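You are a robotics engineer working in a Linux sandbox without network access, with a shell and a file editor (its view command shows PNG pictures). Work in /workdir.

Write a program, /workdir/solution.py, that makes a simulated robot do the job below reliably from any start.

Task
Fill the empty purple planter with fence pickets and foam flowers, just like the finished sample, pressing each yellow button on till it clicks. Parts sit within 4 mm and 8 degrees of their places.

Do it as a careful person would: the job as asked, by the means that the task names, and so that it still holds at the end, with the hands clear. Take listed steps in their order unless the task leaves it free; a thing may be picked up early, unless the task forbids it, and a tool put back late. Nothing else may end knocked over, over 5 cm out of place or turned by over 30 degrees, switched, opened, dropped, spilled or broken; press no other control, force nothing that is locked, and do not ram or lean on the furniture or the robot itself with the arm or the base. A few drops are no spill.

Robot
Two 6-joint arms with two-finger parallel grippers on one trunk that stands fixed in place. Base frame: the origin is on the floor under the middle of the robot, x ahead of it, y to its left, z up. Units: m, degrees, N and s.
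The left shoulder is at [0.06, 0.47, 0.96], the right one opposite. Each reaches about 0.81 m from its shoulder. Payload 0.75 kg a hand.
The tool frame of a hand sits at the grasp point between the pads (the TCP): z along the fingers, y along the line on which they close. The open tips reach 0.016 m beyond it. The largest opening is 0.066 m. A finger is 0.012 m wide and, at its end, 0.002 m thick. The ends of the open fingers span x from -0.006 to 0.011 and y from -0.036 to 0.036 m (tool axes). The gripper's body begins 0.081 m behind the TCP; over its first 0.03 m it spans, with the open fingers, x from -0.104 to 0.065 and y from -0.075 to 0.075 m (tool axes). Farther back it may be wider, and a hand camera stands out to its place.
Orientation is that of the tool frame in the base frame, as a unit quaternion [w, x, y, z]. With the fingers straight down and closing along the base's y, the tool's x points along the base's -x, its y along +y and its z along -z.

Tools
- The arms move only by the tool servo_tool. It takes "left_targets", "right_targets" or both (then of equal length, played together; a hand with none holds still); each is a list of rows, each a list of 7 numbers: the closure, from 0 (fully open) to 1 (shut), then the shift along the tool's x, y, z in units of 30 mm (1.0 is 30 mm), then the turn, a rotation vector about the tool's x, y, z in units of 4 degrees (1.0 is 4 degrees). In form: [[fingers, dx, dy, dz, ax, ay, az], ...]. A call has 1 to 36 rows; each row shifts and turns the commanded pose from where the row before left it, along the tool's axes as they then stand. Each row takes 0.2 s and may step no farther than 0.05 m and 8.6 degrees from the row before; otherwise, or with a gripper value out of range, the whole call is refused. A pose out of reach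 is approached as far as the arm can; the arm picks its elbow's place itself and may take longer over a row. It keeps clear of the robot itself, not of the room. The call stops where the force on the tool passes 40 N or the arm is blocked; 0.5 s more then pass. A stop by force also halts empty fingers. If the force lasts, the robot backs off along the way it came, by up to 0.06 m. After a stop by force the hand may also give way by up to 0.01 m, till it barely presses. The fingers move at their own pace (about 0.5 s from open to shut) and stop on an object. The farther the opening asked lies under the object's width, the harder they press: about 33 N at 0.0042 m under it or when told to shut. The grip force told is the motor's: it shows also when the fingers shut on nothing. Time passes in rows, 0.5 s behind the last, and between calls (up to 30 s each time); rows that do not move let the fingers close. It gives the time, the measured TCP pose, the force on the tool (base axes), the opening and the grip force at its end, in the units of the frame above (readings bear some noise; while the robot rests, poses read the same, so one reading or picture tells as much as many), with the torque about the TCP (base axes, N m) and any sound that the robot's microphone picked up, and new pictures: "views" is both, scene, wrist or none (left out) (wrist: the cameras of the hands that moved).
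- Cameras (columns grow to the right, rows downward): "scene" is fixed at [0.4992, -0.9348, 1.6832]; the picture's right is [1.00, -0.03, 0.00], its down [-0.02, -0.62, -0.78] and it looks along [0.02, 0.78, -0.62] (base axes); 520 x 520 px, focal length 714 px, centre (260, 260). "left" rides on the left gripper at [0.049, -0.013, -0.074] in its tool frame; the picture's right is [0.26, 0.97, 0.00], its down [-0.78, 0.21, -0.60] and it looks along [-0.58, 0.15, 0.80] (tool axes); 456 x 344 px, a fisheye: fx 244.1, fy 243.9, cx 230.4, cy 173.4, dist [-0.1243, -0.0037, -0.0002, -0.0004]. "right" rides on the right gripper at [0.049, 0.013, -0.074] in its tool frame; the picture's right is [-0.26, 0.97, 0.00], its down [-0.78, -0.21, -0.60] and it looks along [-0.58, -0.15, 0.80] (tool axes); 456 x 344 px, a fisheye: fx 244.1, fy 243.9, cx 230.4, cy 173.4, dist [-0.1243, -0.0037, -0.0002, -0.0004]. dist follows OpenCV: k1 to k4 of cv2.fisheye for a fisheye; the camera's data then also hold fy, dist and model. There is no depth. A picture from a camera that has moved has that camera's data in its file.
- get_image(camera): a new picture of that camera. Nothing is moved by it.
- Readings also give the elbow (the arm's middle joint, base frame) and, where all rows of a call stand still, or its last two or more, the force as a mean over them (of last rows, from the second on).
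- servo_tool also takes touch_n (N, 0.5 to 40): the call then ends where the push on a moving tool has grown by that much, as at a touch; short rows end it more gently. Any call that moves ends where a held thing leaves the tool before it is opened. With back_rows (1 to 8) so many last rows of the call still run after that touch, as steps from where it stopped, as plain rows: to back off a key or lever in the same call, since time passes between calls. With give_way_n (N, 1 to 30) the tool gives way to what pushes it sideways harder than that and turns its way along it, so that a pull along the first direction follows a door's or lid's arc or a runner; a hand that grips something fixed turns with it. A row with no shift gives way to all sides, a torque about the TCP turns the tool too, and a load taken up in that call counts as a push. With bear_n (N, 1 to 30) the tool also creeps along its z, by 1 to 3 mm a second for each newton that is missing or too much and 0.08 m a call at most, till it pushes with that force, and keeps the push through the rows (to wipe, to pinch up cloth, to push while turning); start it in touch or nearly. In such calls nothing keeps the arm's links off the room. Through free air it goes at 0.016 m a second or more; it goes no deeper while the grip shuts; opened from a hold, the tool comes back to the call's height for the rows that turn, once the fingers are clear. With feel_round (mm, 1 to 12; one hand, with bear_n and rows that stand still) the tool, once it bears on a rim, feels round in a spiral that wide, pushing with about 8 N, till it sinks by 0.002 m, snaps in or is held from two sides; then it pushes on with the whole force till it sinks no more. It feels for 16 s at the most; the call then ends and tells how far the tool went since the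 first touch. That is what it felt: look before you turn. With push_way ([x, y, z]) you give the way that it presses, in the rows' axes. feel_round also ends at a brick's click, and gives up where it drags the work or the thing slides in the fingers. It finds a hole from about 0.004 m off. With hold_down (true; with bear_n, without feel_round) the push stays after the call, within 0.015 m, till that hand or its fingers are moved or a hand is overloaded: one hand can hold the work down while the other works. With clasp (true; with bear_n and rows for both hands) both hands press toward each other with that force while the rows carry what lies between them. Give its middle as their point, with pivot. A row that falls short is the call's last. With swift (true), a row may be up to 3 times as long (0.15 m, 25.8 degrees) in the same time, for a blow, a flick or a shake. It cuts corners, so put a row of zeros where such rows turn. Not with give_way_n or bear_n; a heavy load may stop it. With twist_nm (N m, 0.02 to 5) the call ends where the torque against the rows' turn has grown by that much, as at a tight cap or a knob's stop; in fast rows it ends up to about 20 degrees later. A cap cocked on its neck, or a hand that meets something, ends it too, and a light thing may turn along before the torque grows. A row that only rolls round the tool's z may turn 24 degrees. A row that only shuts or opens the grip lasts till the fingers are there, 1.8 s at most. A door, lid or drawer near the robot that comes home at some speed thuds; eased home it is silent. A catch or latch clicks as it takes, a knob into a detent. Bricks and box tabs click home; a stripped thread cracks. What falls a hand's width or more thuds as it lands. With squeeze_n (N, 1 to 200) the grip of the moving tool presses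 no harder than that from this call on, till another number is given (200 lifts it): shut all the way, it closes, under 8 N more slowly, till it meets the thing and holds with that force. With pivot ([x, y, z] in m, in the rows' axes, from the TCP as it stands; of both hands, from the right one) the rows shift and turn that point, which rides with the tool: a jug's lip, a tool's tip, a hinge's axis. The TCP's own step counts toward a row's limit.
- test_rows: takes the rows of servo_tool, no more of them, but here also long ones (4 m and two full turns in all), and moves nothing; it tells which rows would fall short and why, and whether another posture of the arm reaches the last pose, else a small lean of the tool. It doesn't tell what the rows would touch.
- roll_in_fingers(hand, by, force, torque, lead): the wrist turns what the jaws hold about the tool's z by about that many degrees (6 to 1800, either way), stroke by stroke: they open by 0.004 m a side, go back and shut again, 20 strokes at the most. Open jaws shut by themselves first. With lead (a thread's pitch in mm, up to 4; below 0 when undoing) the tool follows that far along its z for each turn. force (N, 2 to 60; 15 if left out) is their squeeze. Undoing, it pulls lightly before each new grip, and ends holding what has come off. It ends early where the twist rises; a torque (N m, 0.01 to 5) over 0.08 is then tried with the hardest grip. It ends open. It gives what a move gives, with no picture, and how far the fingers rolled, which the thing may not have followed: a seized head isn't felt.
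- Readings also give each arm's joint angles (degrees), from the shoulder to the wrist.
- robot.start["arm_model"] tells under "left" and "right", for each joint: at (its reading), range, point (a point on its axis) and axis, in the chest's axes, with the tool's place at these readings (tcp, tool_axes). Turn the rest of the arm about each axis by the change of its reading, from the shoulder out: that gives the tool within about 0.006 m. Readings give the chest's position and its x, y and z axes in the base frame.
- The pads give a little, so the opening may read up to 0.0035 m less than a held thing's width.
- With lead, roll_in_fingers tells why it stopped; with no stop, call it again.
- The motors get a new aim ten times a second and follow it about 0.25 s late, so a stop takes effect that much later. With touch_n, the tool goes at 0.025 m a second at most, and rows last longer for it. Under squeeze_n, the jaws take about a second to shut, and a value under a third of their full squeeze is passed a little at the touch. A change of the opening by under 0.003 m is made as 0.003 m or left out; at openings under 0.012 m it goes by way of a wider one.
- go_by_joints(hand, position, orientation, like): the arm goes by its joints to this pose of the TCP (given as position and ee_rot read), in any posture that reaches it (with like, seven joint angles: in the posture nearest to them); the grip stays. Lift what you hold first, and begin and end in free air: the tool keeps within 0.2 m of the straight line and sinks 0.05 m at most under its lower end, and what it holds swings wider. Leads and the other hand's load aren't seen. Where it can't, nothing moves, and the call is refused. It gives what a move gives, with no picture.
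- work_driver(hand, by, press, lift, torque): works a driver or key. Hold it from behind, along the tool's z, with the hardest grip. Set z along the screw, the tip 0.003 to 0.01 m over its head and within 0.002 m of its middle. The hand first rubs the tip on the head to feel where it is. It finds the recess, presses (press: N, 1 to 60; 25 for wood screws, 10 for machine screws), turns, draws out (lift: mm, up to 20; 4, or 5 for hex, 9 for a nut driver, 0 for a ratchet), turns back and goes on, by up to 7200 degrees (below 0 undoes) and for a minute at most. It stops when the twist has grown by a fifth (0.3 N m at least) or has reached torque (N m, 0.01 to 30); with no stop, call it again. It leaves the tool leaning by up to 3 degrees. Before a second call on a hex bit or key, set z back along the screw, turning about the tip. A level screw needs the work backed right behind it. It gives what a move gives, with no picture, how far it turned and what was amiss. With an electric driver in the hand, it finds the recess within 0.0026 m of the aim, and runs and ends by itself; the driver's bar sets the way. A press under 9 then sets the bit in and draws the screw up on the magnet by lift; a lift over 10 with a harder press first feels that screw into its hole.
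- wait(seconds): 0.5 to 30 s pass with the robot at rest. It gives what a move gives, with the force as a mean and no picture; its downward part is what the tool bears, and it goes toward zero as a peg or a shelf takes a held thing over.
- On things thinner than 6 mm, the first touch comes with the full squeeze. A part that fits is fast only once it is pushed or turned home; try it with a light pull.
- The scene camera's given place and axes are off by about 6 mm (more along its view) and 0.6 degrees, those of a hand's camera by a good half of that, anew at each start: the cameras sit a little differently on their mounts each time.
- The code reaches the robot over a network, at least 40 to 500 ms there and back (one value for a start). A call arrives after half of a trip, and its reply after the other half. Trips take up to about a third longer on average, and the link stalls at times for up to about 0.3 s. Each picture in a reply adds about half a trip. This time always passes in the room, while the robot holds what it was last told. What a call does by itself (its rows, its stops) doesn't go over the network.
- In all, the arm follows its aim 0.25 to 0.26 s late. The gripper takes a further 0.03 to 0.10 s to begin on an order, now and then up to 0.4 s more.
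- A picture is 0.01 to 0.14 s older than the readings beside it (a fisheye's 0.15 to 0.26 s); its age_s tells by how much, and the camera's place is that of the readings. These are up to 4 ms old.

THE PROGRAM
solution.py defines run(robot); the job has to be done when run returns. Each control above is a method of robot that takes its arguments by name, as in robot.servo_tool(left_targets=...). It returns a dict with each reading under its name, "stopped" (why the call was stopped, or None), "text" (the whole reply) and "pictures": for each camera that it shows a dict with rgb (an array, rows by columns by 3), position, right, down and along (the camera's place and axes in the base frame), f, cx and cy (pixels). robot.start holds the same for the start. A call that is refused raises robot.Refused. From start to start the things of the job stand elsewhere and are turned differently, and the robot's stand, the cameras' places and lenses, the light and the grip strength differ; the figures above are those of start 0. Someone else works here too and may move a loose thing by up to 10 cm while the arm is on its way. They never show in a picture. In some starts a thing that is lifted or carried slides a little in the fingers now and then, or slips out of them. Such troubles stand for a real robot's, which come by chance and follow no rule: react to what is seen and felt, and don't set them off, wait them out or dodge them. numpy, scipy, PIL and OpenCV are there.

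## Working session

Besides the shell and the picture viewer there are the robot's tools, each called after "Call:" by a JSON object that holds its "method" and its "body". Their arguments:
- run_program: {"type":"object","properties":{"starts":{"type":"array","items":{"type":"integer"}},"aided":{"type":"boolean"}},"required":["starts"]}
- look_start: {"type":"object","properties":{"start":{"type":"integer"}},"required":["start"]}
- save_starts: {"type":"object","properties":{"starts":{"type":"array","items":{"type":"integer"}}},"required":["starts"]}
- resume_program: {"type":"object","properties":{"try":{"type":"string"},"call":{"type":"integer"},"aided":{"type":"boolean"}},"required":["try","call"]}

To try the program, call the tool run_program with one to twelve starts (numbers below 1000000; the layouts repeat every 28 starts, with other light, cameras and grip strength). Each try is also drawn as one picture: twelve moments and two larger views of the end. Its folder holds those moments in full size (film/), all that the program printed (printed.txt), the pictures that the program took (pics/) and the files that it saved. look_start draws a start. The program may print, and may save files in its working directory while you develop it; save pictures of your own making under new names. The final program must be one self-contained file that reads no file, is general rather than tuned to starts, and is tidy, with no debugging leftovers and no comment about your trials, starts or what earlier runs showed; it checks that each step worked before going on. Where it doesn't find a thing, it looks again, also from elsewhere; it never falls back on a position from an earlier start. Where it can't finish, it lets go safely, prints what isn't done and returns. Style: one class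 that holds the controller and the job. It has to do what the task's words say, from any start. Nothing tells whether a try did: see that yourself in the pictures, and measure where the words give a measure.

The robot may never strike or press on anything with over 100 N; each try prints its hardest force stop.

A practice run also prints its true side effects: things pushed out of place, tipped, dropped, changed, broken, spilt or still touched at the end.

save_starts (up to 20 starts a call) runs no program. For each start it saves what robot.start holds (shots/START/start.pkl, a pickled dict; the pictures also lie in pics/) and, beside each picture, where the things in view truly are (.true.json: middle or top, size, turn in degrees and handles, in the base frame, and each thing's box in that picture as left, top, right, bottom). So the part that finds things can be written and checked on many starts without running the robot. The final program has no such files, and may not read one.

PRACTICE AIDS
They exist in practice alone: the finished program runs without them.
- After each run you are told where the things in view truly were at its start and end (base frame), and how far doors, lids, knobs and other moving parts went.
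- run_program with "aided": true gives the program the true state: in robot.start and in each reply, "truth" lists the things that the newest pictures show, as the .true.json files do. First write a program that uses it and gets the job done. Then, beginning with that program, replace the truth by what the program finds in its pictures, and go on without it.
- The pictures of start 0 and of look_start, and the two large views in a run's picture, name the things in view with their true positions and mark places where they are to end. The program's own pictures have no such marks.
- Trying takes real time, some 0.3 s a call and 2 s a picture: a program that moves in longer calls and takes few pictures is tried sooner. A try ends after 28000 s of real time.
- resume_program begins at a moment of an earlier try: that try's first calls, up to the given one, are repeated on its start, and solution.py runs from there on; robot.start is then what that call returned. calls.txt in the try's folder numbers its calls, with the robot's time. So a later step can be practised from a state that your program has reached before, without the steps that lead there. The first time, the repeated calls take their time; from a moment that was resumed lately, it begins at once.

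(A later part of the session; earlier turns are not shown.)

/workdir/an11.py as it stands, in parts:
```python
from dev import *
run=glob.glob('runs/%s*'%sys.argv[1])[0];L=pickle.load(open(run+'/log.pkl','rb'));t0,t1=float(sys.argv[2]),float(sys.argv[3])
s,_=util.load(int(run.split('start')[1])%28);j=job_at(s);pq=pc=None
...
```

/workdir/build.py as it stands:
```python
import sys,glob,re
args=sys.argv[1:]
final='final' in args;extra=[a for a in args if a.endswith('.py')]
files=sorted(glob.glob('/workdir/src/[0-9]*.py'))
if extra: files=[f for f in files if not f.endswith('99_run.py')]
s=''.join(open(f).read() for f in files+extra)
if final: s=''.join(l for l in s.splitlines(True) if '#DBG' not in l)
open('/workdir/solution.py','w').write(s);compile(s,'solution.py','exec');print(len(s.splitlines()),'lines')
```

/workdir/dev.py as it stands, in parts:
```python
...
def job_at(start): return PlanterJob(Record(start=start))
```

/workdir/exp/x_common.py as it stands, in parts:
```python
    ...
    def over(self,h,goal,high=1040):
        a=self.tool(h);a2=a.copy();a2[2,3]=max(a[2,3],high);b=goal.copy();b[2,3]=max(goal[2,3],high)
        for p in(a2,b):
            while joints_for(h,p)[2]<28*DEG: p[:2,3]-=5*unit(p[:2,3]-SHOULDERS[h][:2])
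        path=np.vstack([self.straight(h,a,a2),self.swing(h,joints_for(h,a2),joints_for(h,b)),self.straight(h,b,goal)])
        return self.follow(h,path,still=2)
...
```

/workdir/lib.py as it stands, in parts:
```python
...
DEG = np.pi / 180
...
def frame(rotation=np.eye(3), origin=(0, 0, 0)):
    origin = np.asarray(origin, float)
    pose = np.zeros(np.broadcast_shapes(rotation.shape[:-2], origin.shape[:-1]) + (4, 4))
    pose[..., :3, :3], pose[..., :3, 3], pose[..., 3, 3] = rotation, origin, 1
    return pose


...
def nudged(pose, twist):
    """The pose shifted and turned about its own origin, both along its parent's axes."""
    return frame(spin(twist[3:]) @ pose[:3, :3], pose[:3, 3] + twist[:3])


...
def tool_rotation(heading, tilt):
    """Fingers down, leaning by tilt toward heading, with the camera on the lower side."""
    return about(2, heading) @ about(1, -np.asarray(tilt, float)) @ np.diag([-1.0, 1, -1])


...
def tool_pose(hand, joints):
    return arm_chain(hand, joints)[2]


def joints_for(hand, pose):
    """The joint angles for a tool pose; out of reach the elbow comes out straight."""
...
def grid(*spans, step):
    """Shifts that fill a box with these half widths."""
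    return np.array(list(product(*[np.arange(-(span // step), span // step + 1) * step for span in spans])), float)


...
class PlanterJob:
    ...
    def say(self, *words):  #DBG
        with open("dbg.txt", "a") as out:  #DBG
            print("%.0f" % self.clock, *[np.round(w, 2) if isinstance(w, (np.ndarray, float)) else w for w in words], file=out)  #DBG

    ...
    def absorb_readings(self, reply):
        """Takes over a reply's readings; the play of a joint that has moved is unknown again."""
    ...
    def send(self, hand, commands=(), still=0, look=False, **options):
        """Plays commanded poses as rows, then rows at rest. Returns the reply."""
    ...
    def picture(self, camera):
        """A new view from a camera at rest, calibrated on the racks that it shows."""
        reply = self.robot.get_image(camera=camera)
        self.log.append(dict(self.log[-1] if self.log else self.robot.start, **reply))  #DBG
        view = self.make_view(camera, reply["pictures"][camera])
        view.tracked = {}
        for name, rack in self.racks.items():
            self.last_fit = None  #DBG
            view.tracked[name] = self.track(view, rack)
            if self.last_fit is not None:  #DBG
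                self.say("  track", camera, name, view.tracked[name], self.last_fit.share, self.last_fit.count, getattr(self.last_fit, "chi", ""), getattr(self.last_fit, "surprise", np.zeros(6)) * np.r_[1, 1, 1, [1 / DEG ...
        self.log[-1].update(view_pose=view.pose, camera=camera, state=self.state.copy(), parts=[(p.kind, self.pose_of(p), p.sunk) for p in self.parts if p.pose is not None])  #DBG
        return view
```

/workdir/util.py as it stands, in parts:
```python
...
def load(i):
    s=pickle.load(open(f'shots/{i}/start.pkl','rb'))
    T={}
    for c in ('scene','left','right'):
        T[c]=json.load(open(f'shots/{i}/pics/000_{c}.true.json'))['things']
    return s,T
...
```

View /workdir/v/a.png

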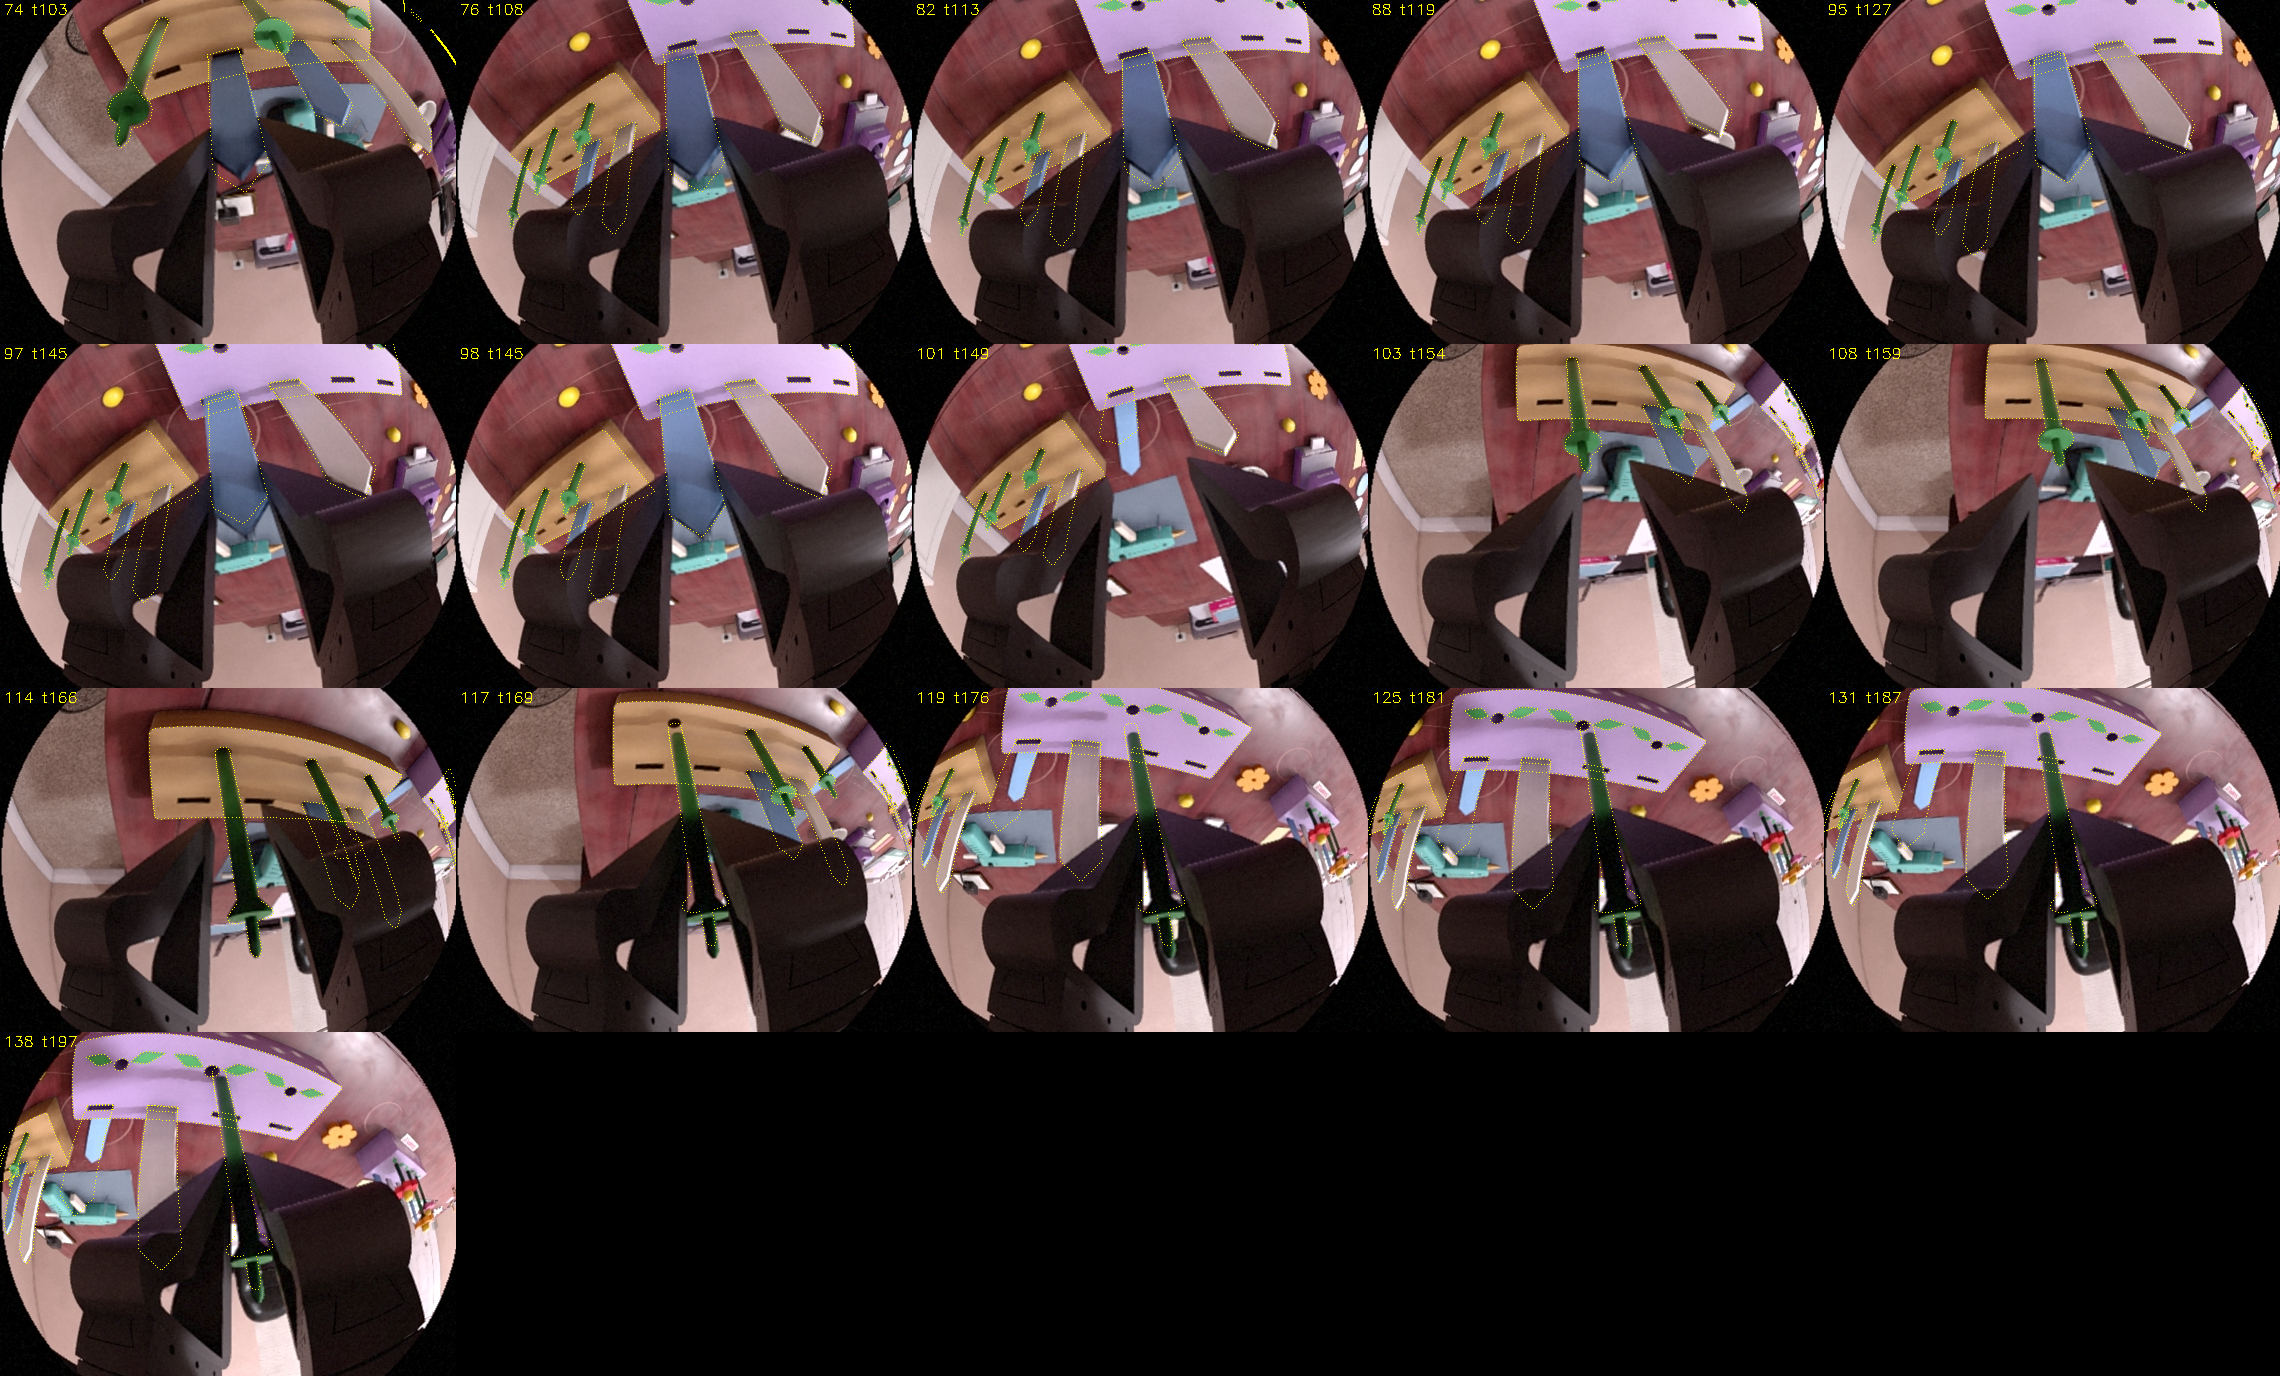

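```bash
cd /workdir; cat > exp/x2.py <<'EOF'
def experiment(j):
    h='left'
    g=frame(tool_rotation(-50*DEG,15*DEG),(400,90,950))
    j.over(h,g,1000)
    j.say(j.arms[h].joints/DEG)
    def tag(t): j.log[-1]['tag']=t
    c0=j.arms[h].command.copy()
    for ax in range(6):
        amp=(.5,.5,.5,.1*DEG,.1*DEG,.1*DEG)[ax]
        for k in list(range(1,15))+list(range(13,-1,-1)):
            tw=np.zeros(6);tw[ax]=amp*k
            j.send(h,[c0@nudged(np.eye(4),tw)],still=1);tag('ax%d'%ax)
    q0=joints_for(h,c0)
    for jn in(0,3,4):
        for k in list(range(1,13))+list(range(11,-1,-1)):
            q=q0.copy();q[jn]+=k*.1*DEG
            j.send(h,[tool_pose(h,q)],still=1);tag('q%d'%jn)
EOF
python3 build.py exp/x_common.py exp/x2.py
```

```text
832 lines
```

Call:
{"method": "run_program", "body": {"starts": [4], "aided": true}}

```text
start 4: the program ran to its end; ended at 259 s after 241 calls; force stops 0; side effects: none; picture: runs/010_start4/film.png
truly, at the start (base frame, m): doll planter middle [0.386, 0.08, 0.778], turned -95.0 degrees; short fence picket middle [0.481, -0.157, 0.816], turned -83.0 degrees; tall fence picket middle [0.485, -0.202, 0.828], turned -83.0 degrees; tall fence picket middle [0.469, -0.068, 0.828], turned -83.0 degrees; short fence picket middle [0.475, -0.113, 0.816], turned -83.0 degrees; medium flower stem middle [0.439, -0.14, 0.81], turned -83.0 degrees; foam blossom middle [0.281, 0.08, 0.764], turned 162.0 degrees; tall flower stem middle [0.446, -0.194, 0.823], turned -83.0 degrees; foam blossom middle [0.438, 0.245, 0.764], turned 155.0 degrees; short flower stem middle [0.433, -0.085, 0.799], turned -83.0 degrees; foam blossom middle [0.239, 0.204, 0.764], turned 71.0 degrees; flower button middle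 [0.311, -0.043, 0.766], turned -44.0 degrees; flower button middle [0.499, 0.181, 0.766], turned 103.0 degrees; flower button middle [0.371, -0.066, 0.766], turned 89.0 degrees; stick holder middle [0.461, -0.137, 0.771], turned -83.0 degrees; sample planter middle [0.437, 0.4, 0.829], turned -97.0 degrees
truly, at the end (base frame, m): doll planter middle [0.386, 0.08, 0.778], turned -95.0 degrees; short fence picket middle [0.481, -0.157, 0.816], turned -83.0 degrees; tall fence picket middle [0.485, -0.202, 0.828], turned -83.0 degrees; tall fence picket middle [0.469, -0.068, 0.828], turned -83.0 degrees; short fence picket middle [0.475, -0.113, 0.816], turned -83.0 degrees; medium flower stem middle [0.439, -0.14, 0.81], turned -83.0 degrees; foam blossom middle [0.281, 0.08, 0.764], turned 162.0 degrees; tall flower stem middle [0.446, -0.194, 0.823], turned -83.0 degrees; foam blossom middle [0.438, 0.245, 0.764], turned 155.0 degrees; short flower stem middle [0.433, -0.085, 0.799], turned -83.0 degrees; foam blossom middle [0.239, 0.204, 0.764], turned 71.0 degrees; flower button middle [0.311, -0.043, 0.766], turned -44.0 degrees; flower button middle [0.499, 0.181, 0.766], turned 103.0 degrees; flower button middle [0.371, -0.066, 0.766], turned 89.0 degrees; glue dish middle [0.57, 0.105, 0.771], turned -90.0 degrees; stick holder middle [0.461, -0.137, 0.771], turned -83.0 degrees
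truly, parts that move: punch lever turns from 0 (shut) to 20 (open) degrees: -0 at the start, -0 to -0 on the way, -0 at the end
```

```bash
cd /workdir; cat > an12.py <<'EOF'
from dev import *
import matplotlib; matplotlib.use('Agg'); import matplotlib.pyplot as plt
run=glob.glob('runs/%s*'%sys.argv[1])[0];L=pickle.load(open(run+'/log.pkl','rb'))
s,_=util.load(int(run.split('start')[1])%28);j=job_at(s);Q=[];C=[];Tq=[];tags=[]
for o in L:
    if 'view_pose' in o or 'tag' not in o: continue
    j.absorb_readings(o);h=o['hand'];q=j.arms[h].joints;Q.append(q/DEG);C.append(joints_for(h,o['command'])/DEG);tags.append(o['tag'])
Q=np.array(Q);C=np.array(C);print(Q[0])
fig,A=plt.subplots(6,1,figsize=(18,13))
for k in range(6):
    A[k].plot(C[:,k]-C[0,k],'r.-');A[k].plot(Q[:,k]-C[0,k],'b.-');A[k].grid()
    for i in range(1,len(tags)):
        if tags[i]!=tags[i-1]: A[k].axvline(i-.5,c='k');A[0].text(i,0,tags[i])
plt.tight_layout();plt.savefig('v/a.png',dpi=100)
EOF
python3 an12.py 010
```

```text
Traceback (most recent call last):
  File "/workdir/an12.py", line 2, in <module>
    import matplotlib; matplotlib.use('Agg'); import matplotlib.pyplot as plt
    ^^^^^^^^^^^^^^^^^
ModuleNotFoundError: No module named 'matplotlib'
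```

```bash
cd /workdir; wc -l src/*.py exp/*.py; cat src/00_head.py
```

```text
  446 src/00_head.py
  230 src/10_class.py
   89 src/20_motion.py
   49 exp/base.py
   28 exp/cam.py
   26 exp/e1.py
   28 exp/e2.py
   16 exp/e3.py
   15 exp/e4.py
   76 exp/fit.py
   28 exp/kin.py
   49 exp/x1.py
   17 exp/x2.py
   50 exp/x_common.py
 1147 total
"""Fills the empty planter with pickets and flowers so that it matches the sample.

Lengths are in millimetres and angles in radians; poses are 4 x 4 matrices.
"""
from functools import lru_cache
from itertools import product
from types import SimpleNamespace as Record

import cv2
import numpy as np
from scipy.ndimage import gaussian_filter1d
from scipy.spatial.transform import Rotation
import pickle, time, traceback  #DBG

DEG = np.pi / 180
UP = np.array([0.0, 0.0, 1.0])
HANDS = ("left", "right")

# The arms.
SHOULDERS = {"left": np.array([60.0, 470, 960]), "right": np.array([60.0, -470, 960])}
JOINT_SIGNS = {"left": np.array([-1, 1, 1, -1, 1, -1]), "right": np.ones(6)}
UPPER_ARM, ELBOW_KINK = np.hypot(300, 60), np.arctan2(60, 300)
FOREARM, WRIST_TO_TCP = 300.0, 199.7
JOINT_LOW = np.array([-150, -95, 24, -120, 18, -168]) * DEG
JOINT_HIGH = np.array([150, 67.5, 165, 120, 120, 168]) * DEG
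FRICTION_LAG = np.array([0.16, 1.15, 0.5, 0.2, 0.35, 0.35]) * DEG
GRAVITY_SAG = np.array([0, -0.45, 0, 0, 0, 0]) * DEG
FULL_OPENING = 66.0

# The outline of a finger in the tool frame, with y counted from its gripping face.
FINGER_TIP = np.array([[8.8, 0.66, 17.4], [-1.1, 0.17, 16.3]])
FINGER_FAR, FINGER_NEAR = np.array([-17.2, 4.5, -30]), np.array([13.9, 11.7, -8])
FINGER_ROOT = np.array([[x, y, -52] for x in (-25, 28) for y in (5, 30)])
PAD_X, TIP_Z = 3.9, 16.5

# The things of the job. A rack's frame is in the middle of its top, a part's at its foot.
TABLE = 760.0
RACKS = {
    "planter": Record(size=(180, 70, 36), colour="lavender", hole_y=-12, slot_y=24, hole_depth=24, slot_depth=24),
    "holder": Record(size=(190, 80, 22), colour="wood", hole_y=-22, slot_y=20, hole_depth=19, slot_depth=16),
}
HOLE_X, SLOT_X = (-55, 0, 55), (-67.5, -22.5, 22.5, 67.5)
LEAF = np.array([(6.1, -14.0), (10.4, -19.5), (13, -21.4), (24.9, -20.8), (17.8, -13.7), (15, -12.3)])
PICKETS = {"short picket": (100, "blue"), "tall picket": (125, "white")}
STEMS = {"short stem": (73, "green"), "medium stem": (95, "green"), "tall stem": (120, "green")}
BLOSSOMS = {"red blossom": (8, "red"), "orange blossom": (8, "orange"), "pink blossom": (8, "pink")}
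PARTS = {**PICKETS, **STEMS, **BLOSSOMS, "button": (12, "yellow")}
SHAPE = dict(point=10, shaft=4, collar=8, pin=2, pin_len=14, rim=1.5, flare=6, pin_tip=2.5, petal_at=14.5, petal=8.5, eye=3, button=8.5, skirt=4, cap=5.5)  #DBG

# Colour classes: ranges of hue, saturation and value.
COLOURS = {
    "lavender": ((252, 312), (0.14, 0.7), (0.1, 2)),
    "wood": ((15, 42), (0.2, 0.9), (0.1, 2)),
    "green": ((56, 162), (0.28, 2), (0.04, 2)),
    "blue": ((198, 245), (0.14, 0.8), (0.1, 2)),
    "white": ((-175, 185), (-1, 0.34), (0.22, 2)),
    "red": ((-16, 9), (0.63, 2), (0.42, 2)),
    "orange": ((14, 37), (0.48, 2), (0.55, 2)),
    "pink": ((-46, -12), (0.33, 0.68), (0.58, 2)),
    "yellow": ((34, 68), (0.45, 2), (0.2, 2)),
    "dark": ((-175, 185), (-1, 2), (-1, 0.2)),
}


# ---------------------------------------------------------------- geometry

def unit(vectors):
    return vectors / np.maximum(np.linalg.norm(vectors, axis=-1, keepdims=True), 1e-12)


def spin(vector):
    return Rotation.from_rotvec(vector).as_matrix()


def about(axis, angles):
    """Rotation matrices about the axis with that number."""
    angles = np.asarray(angles, float)
    first, second = (axis + 1) % 3, (axis + 2) % 3
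    matrix = np.zeros(angles.shape + (3, 3))
    matrix[..., axis, axis] = 1
    matrix[..., first, first] = matrix[..., second, second] = np.cos(angles)
    matrix[..., second, first] = np.sin(angles)
    matrix[..., first, second] = -np.sin(angles)
    return matrix


def frame(rotation=np.eye(3), origin=(0, 0, 0)):
    origin = np.asarray(origin, float)
    pose = np.zeros(np.broadcast_shapes(rotation.shape[:-2], origin.shape[:-1]) + (4, 4))
    pose[..., :3, :3], pose[..., :3, 3], pose[..., 3, 3] = rotation, origin, 1
    return pose


def flat_pose(x, y, z, yaw):
    return frame(about(2, yaw), np.stack(np.broadcast_arrays(x, y, z), -1))


def invert(pose):
    rotation = np.swapaxes(pose[..., :3, :3], -1, -2)
    return frame(rotation, -np.einsum("...ij,...j->...i", rotation, pose[..., :3, 3]))


def apply(pose, points):
    return np.asarray(points, float) @ np.swapaxes(pose[..., :3, :3], -1, -2) + (
        pose[:3, 3] if pose.ndim == 2 else pose[..., None, :3, 3])


def shifted(pose, shift):
    return frame(pose[..., :3, :3], pose[..., :3, 3] + shift)


def nudged(pose, twist):
    """The pose shifted and turned about its own origin, both along its parent's axes."""
    return frame(spin(twist[3:]) @ pose[:3, :3], pose[:3, 3] + twist[:3])


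def twist_between(start, end):
    turn = Rotation.from_matrix(end[:3, :3] @ start[:3, :3].T).as_rotvec()
    return np.r_[end[:3, 3] - start[:3, 3], turn]


def yaw_of(pose):
    return np.arctan2(pose[1, 0], pose[0, 0])


def tool_rotation(heading, tilt):
    """Fingers down, leaning by tilt toward heading, with the camera on the lower side."""
    return about(2, heading) @ about(1, -np.asarray(tilt, float)) @ np.diag([-1.0, 1, -1])


def spread(shift, turn, axes=np.eye(3)):
    """The covariance of a pose from its standard deviations (mm, degrees) along the given axes."""
    root = np.kron(np.eye(2), axes) * np.r_[np.ones(3) * shift, np.ones(3) * turn * DEG]
    return root @ root.T


# ---------------------------------------------------------------- kinematics

def arm_chain(hand, joints):
    """The elbow, the wrist, the tool's pose and the six joint axes."""
    joints = np.asarray(joints, float)
    waist = about(2, joints[..., 0])
    elbow = SHOULDERS[hand] + (waist @ about(1, joints[..., 1] + ELBOW_KINK))[..., 2] * UPPER_ARM
    forearm = waist @ about(1, joints[..., 1] + joints[..., 2])
    wrist = elbow + forearm[..., 2] * FOREARM
    rolled = forearm @ about(2, joints[..., 3])
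    tool = rolled @ about(1, joints[..., 4]) @ about(2, joints[..., 5])
    axes = [waist[..., 2], waist[..., 1], waist[..., 1], forearm[..., 2], rolled[..., 1], tool[..., 2]]
    return elbow, wrist, frame(tool, wrist + tool[..., 2] * WRIST_TO_TCP), axes


def tool_pose(hand, joints):
    return arm_chain(hand, joints)[2]


def joints_for(hand, pose):
    """The joint angles for a tool pose; out of reach the elbow comes out straight."""
    rotation = pose[..., :3, :3]
    x, y, z = np.moveaxis(pose[..., :3, 3] - rotation[..., 2] * WRIST_TO_TCP - SHOULDERS[hand], -1, 0)
    waist, radius = np.arctan2(y, x), np.hypot(x, y)
    cosine = np.clip((radius ** 2 + z ** 2 - UPPER_ARM ** 2 - FOREARM ** 2) / (2 * UPPER_ARM * FOREARM), -1, 1)
    bend = np.arccos(cosine)
    lean = np.arctan2(radius, z) - np.arctan2(FOREARM * np.sin(bend), UPPER_ARM + FOREARM * cosine)
    rest = np.swapaxes(about(2, waist) @ about(1, lean + bend), -1, -2) @ rotation
    return np.stack([waist, lean - ELBOW_KINK, bend + ELBOW_KINK, np.arctan2(rest[..., 1, 2], rest[..., 0, 2]),
                     np.arccos(np.clip(rest[..., 2, 2], -1, 1)), np.arctan2(rest[..., 2, 1], -rest[..., 2, 0])], -1)


def arm_jacobian(hand, joints, point):
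    """How a point that rides with the tool shifts and turns with each joint."""
    elbow, wrist, _, axes = arm_chain(hand, joints)
    pivots = np.array([SHOULDERS[hand], SHOULDERS[hand], elbow, wrist, wrist, wrist])
    return np.c_[np.cross(axes, point - pivots), axes].T


# ---------------------------------------------------------------- shapes

def ring(radius, z, centre=(0, 0), count=20):
    angles = np.arange(count) * 2 * np.pi / count
    return np.c_[centre[0] + radius * np.cos(angles), centre[1] + radius * np.sin(angles), np.full(count, z)]


def lathe(*profile, centre=(0, 0)):
    return np.vstack([ring(radius, z, centre) for radius, z in profile])


@lru_cache(None)
def pieces_of(kind, sunk=0):
    """The convex pieces of a thing, as corner points, without the part that is sunk in a rack."""
    S = Record(**SHAPE)  #DBG
    if kind in RACKS:
        length, width, height = RACKS[kind].size
        return [np.array([(a * (length / 2 - x), b * (width / 2 - y), z) for a, b in product((-1, 1), repeat=2)
                          for x, y in ((0, 3), (0.9, 0.9), (3, 0)) for z in (0, -height)])]
    top = PARTS[kind][0]
    if kind in PICKETS:
        outline = [(-10, sunk), (10, sunk), (10, top - S.point), (0, top), (-10, top - S.point)]
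        return [np.array([(x, y, z) for x, z in outline for y in (-2, 2)], float)]
    if kind in STEMS:
        collar = top - S.pin_len
        return [lathe((S.shaft, sunk), (S.shaft, collar - S.flare)),
                lathe((S.shaft, collar - S.flare), (S.collar, collar - S.rim), (S.collar, collar)),
                lathe((S.pin, collar), (S.pin, top - S.pin_tip), (0.8, top))]
    if kind in BLOSSOMS:
        return [lathe((S.petal, 0), (S.petal, top), centre=centre) for centre in ring(S.petal_at, 0, count=6)[:, [1, 0]]] + [lathe((11, 0), (11, top))]
    return [lathe((S.button, 0), (S.button, S.skirt), (S.cap, top - 2), (1.5, top))]


@lru_cache(None)
def markings_of(kind):
    """Outlines on a thing's top that enclose another colour, running counter-clockwise."""
    if kind in BLOSSOMS:
        return [ring(SHAPE['eye'], PARTS[kind][0])]
    if kind != "planter":
        return []
    leaf, rack = np.c_[LEAF, np.zeros(len(LEAF))], RACKS[kind]
    slot = np.array([(-10.6, -2.6, 0), (10.6, -2.6, 0), (10.6, 2.6, 0), (-10.6, 2.6, 0)])
    return ([ring(4.6, 0, (x, rack.hole_y)) for x in HOLE_X] + [slot + (x, rack.slot_y, 0) for x in SLOT_X]
            + [side + (x, 0, 0) for x in HOLE_X for side in (leaf, leaf[::-1] * (-1, 1, 1))])


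# ---------------------------------------------------------------- pictures

def pixels_of(view, points):
    """The pixels of points given in the camera's frame."""
    radius = np.maximum(np.hypot(points[..., 0], points[..., 1]), 1e-9)
    angle = np.arctan2(radius, points[..., 2])
    if view.dist is None:
        reach = np.tan(np.minimum(angle, 1.4))
    else:
        reach = np.where(angle < 1.4, angle * np.polyval([*view.dist[::-1], 1], angle ** 2), 3)
    return view.centre + view.focal * points[..., :2] * (reach / radius)[..., None]


def project(view, points):
    return pixels_of(view, (points - view.pose[:3, 3]) @ view.pose[:3, :3])


def on_plane(view, pixels, height):
    """Where the rays through these pixels meet a level plane."""
    offsets = (np.asarray(pixels, float) - view.centre) / view.focal
    reach = np.linalg.norm(offsets, axis=-1)
    if view.dist is None:
        angle = np.arctan(reach)
    else:
        table = np.linspace(0, 1.45, 300)
        angle = np.interp(reach, table * np.polyval([*view.dist[::-1], 1], table ** 2), table)
    rays = np.concatenate([unit(offsets) * np.sin(angle)[..., None], np.cos(angle)[..., None]], -1)
    rays = rays @ view.pose[:3, :3].T
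    return view.pose[:3, 3] + rays * ((height - view.pose[2, 3]) / np.minimum(rays[..., 2:], -1e-3))


def in_picture(view, pixels, border=4):
    size = np.array(view.rgb.shape[1::-1])
    inside = np.all((pixels >= border) & (pixels < size - 1 - border), -1)
    if view.dist is not None:
        inside &= np.linalg.norm(pixels - view.centre, axis=-1) < 222 - border
    return inside


def sample(image, pixels):
    """Interpolated picture values at an array of pixels."""
    flat = pixels.reshape(-1, 2).astype(np.float32)
    padded = np.resize(flat, (-(-len(flat) // 1000) * 1000, 2)).reshape(-1, 1000, 2)
    values = cv2.remap(image, padded, None, cv2.INTER_LINEAR, borderMode=cv2.BORDER_REPLICATE)
    return values.reshape(-1, *image.shape[2:])[:len(flat)].reshape(pixels.shape[:-1] + image.shape[2:])


def likeness(rgb, colour):
    """How well colours (0 to 255) belong to a class, from 0 to 1."""
    hsv = cv2.cvtColor(rgb.reshape(-1, 1, 3).astype(np.float32) / 255, cv2.COLOR_RGB2HSV).reshape(rgb.shape)
    hues, saturations, values = COLOURS[colour]
    middle = np.mean(hues)
    hue = (hsv[..., 0] - middle + 180) % 360 - 180 + middle
    score = 1
    for value, (low, high), soft in ((hue, hues, 8), (hsv[..., 1], saturations, 0.08), (hsv[..., 2], values, 0.08)):
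        if high - low < 360:
            score = score * np.clip(0.5 + np.minimum(value - low, high - value) / soft, 0, 1)
    return score.astype(np.float32)


def colour_map(view, colour):
    if colour not in view.maps:
        view.maps[colour] = likeness(cv2.GaussianBlur(view.rgb, (0, 0), 0.6), colour)
    return view.maps[colour]


def walk(view, corners, spacing):
    """Points about evenly spaced in the picture along a closed outline, with their directions."""
    steps = np.roll(corners, -1, 0) - corners
    pixels = project(view, corners)
    lengths = np.minimum(np.linalg.norm(np.roll(pixels, -1, 0) - pixels, axis=1), 500) + 1e-6
    ends = np.cumsum(lengths)
    count = max(int(ends[-1] / spacing), 6)
    marks = (np.arange(count) + 0.5) * ends[-1] / count
    side = np.searchsorted(ends, marks)
    share = 1 - (ends[side] - marks) / lengths[side]
    return corners[side] + share[:, None] * steps[side], unit(steps[side])


def silhouettes(view, pieces):
    """The outlines of convex pieces as the camera sees them, clockwise in the picture."""
    outlines = []
    for corners in pieces:
        rays = unit(corners - view.pose[:3, 3])
        ahead = unit(rays.mean(0))
        right = unit(np.cross(ahead, (0.31, 0.83, 0.47)))
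        flat = rays @ np.c_[right, np.cross(ahead, right)] / np.maximum(rays @ ahead, 0.05)[:, None]
        outlines.append(corners[cv2.convexHull(flat.astype(np.float32), returnPoints=False)[:, 0]])
    return outlines


def covered(view, outline, points, margin):
    """Which points are seen within a convex outline that is widened by an angle."""
    rays = outline - view.pose[:3, 3]
    inward = unit(np.cross(rays, np.roll(rays, -1, 0)))
    return np.all(unit(points - view.pose[:3, 3]) @ inward.T > -margin, 1)


def finger_pieces(opening):
    corners = np.vstack([FINGER_TIP, FINGER_FAR, FINGER_NEAR, FINGER_ROOT]) + (0, opening / 2, 0)
    return [corners, corners * (1, -1, 1)]


def finger_edges(opening):
    """Points and directions along those edges of the fingers that the hand's camera sees sharply."""
    points, directions = [], []
    for side in (-1, 1):
        near_tip, far_tip, far, near = finger_pieces(opening)[0][:4] * (1, side, 1)
        for start, end, count in ((near_tip, far_tip, 4), (far_tip, far, 12), (near, near_tip, 10)):
            points.append(start + np.linspace(0.15, 0.85, count)[:, None] * (end - start))
            directions.append(np.tile(-side * unit(end - start), (count, 1)))
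    return np.vstack(points), np.vstack(directions)


def edge_points(view, kind, pose, sunk=0, spacing=3.0):
    """Points and directions along a thing's edges; its own colour lies to their right."""
    if kind == "fingers":
        points, directions = finger_edges(view.opening)
        return apply(pose, points), directions @ pose[:3, :3].T
    pieces = [piece[piece[:, 2] == 0] if kind in RACKS else piece for piece in pieces_of(kind, sunk)]
    outlines, found = silhouettes(view, [apply(pose, piece) for piece in pieces]), []
    for outline in outlines:
        points, directions = walk(view, outline, spacing)
        free = np.ones(len(points), bool)
        for other in outlines:
            if other is not outline:
                free &= ~covered(view, other, points, 0.003)
        if kind in RACKS:  # the two edges of a narrow side face can't be told apart
            pixels, normals = edge_normals(view, points, directions)
            side = np.sum((project(view, points - RACKS[kind].size[2] * UP) - pixels) * normals, 1)
            free &= (side < 0.5) | (side > 8)
        found.append((points[free], directions[free]))
    if (view.pose[:3, 3] - pose[:3, 3]) @ pose[:3, 2] > 0:
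        found += [walk(view, apply(pose, marking), spacing) for marking in markings_of(kind)]
    return [np.vstack(column) for column in zip(*found)]


def edge_normals(view, points, directions):
    """The pixels of edge points and the outward normals there."""
    pixels = project(view, points)
    along = unit(project(view, points + 0.1 * directions) - pixels)
    return pixels, along[:, ::-1] * (1, -1)


def find_edges(view, pixels, normals, kind, reach):
    """The offsets along the normals at which the colour ends, and whether such an edge was seen."""
    offsets = np.arange(-reach - 3, reach + 3.01, 0.5)
    line = pixels[:, None] + offsets[:, None] * normals[:, None]
    across = normals[:, None, ::-1] * (0.8, -0.8)
    profile = sum(sample(view.rgb, line + side * across) for side in (-1, 0, 1)) / 3
    slope = np.linalg.norm(gaussian_filter1d(profile, 1.4, axis=1, order=1, mode="nearest"), axis=2)
    own, brightness = likeness(profile, colour_of(kind)), profile.sum(2) + 1
    inside, outside = np.maximum(own[:, :-12], own[:, 3:-9]), np.minimum(own[:, 12:], own[:, 9:-3])
    if kind in RACKS:  # a rack's top ends at its darker side faces as well
        outside = outside * np.minimum(brightness[:, 10:-2] / brightness[:, 2:-10], 1) ** 4
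    before, here, after = slope[:, 5:-7], slope[:, 6:-6], slope[:, 7:-5]
    score = np.sqrt(here) * inside * (1 - 0.7 * outside) * (here >= before) * (here >= after) * (here > 2.5)
    best = np.argmax(score * np.exp(-0.5 * (offsets[6:-6] / (1.2 * reach)) ** 2), 1)
    before, here, after, score = (value[np.arange(len(best)), best] for value in (before, here, after, score))
    fine = 0.25 * (before - after) / np.minimum(before - 2 * here + after, -1e-6)
    return offsets[6:-6][best] + np.clip(fine, -0.25, 0.25), score > 0.7


def colour_of(kind):
    return "dark" if kind == "fingers" else RACKS[kind].colour if kind in RACKS else PARTS[kind][1]


def visible(view, points, pixels, screens):
    """Which points lie in the picture and behind none of the screens (outlines of other things)."""
    free = in_picture(view, pixels)
    distances = np.linalg.norm(points - view.pose[:3, 3], axis=1)
    for outline in screens:
        behind = distances > np.linalg.norm(outline - view.pose[:3, 3], axis=1).min()
        free &= ~(behind & covered(view, outline, points, 2 / view.focal[0]))
    return free


def best_shift(view, kind, pose, shifts, screens=(), sunk=0, blur=2.0):
    """The shift that lays a thing's edges best on its colour's borders, and the score of that."""
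    points, directions = edge_points(view, kind, pose, sunk, spacing=5.0)
    keep = slice(None, None, 1 + len(points) // 120)
    points, directions = points[keep], directions[keep]
    _, normals = edge_normals(view, points, directions)
    pixels = project(view, points + shifts[:, None])
    image = colour_map(view, colour_of(kind))
    contrast = sample(image, pixels - blur * normals) - sample(image, pixels + blur * normals)
    counted = in_picture(view, pixels) & visible(view, points, view.centre + 0 * normals, screens)
    scores = np.sum(contrast * counted, 1) / (0.5 * counted.sum(1) + 0.5 * len(points))
    best = np.argmax(scores - 1e-4 * np.linalg.norm(shifts, axis=1))
    return shifted(pose, shifts[best]), scores[best]


def grid(*spans, step):
    """Shifts that fill a box with these half widths."""
    return np.array(list(product(*[np.arange(-(span // step), span // step + 1) * step for span in spans])), float)


def fit_edges(view, kind, pose, prior, screens=(), sunk=0, reaches=(5, 3, 2), expected=None):
    """Lays a thing's edges on those in the picture; prior is the covariance of the expected pose."""
    expected = pose if expected is None else expected
    stiffness = np.linalg.inv(prior)
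    result = Record(pose=pose, information=np.zeros((6, 6)), count=0, share=0.0, matched=np.zeros((0, 3)), tried=np.zeros((0, 3)))
    for reach in reaches:
        points, directions = edge_points(view, kind, pose, sunk)
        pixels, normals = edge_normals(view, points, directions)
        free = visible(view, points, pixels, screens)
        if free.sum() < 6:
            break
        local, pixels, normals = apply(invert(pose), points[free]), pixels[free], normals[free]
        offsets, seen = find_edges(view, pixels, normals, kind, reach)
        targets = pixels + offsets[:, None] * normals
        for scale in (reach, reach * 0.6, reach * 0.45):
            points = apply(pose, local)
            pixels = project(view, points)
            errors = np.sum((targets - pixels) * normals, 1)
            slopes = np.sum((project(view, points + 0.01 * np.eye(3)[:, None]) - pixels) * normals, 2).T / 0.01
            jacobian = np.c_[slopes, np.cross(points - pose[:3, 3], slopes)]
            weighted = jacobian.T * seen / (1 + (errors / scale) ** 2) ** 2 / 0.7 ** 2
            information = weighted @ jacobian
            step = np.linalg.solve(information + stiffness, weighted @ errors - stiffness @ twist_between(expected, pose))
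            pose = nudged(pose, step)
        matched = seen & (abs(errors) < 1.0)
        result = Record(pose=pose, information=information, count=len(local), share=matched.mean(), matched=local[matched], tried=local)
        result.dbg = (targets, seen, matched, errors)  #DBG
    return result
```

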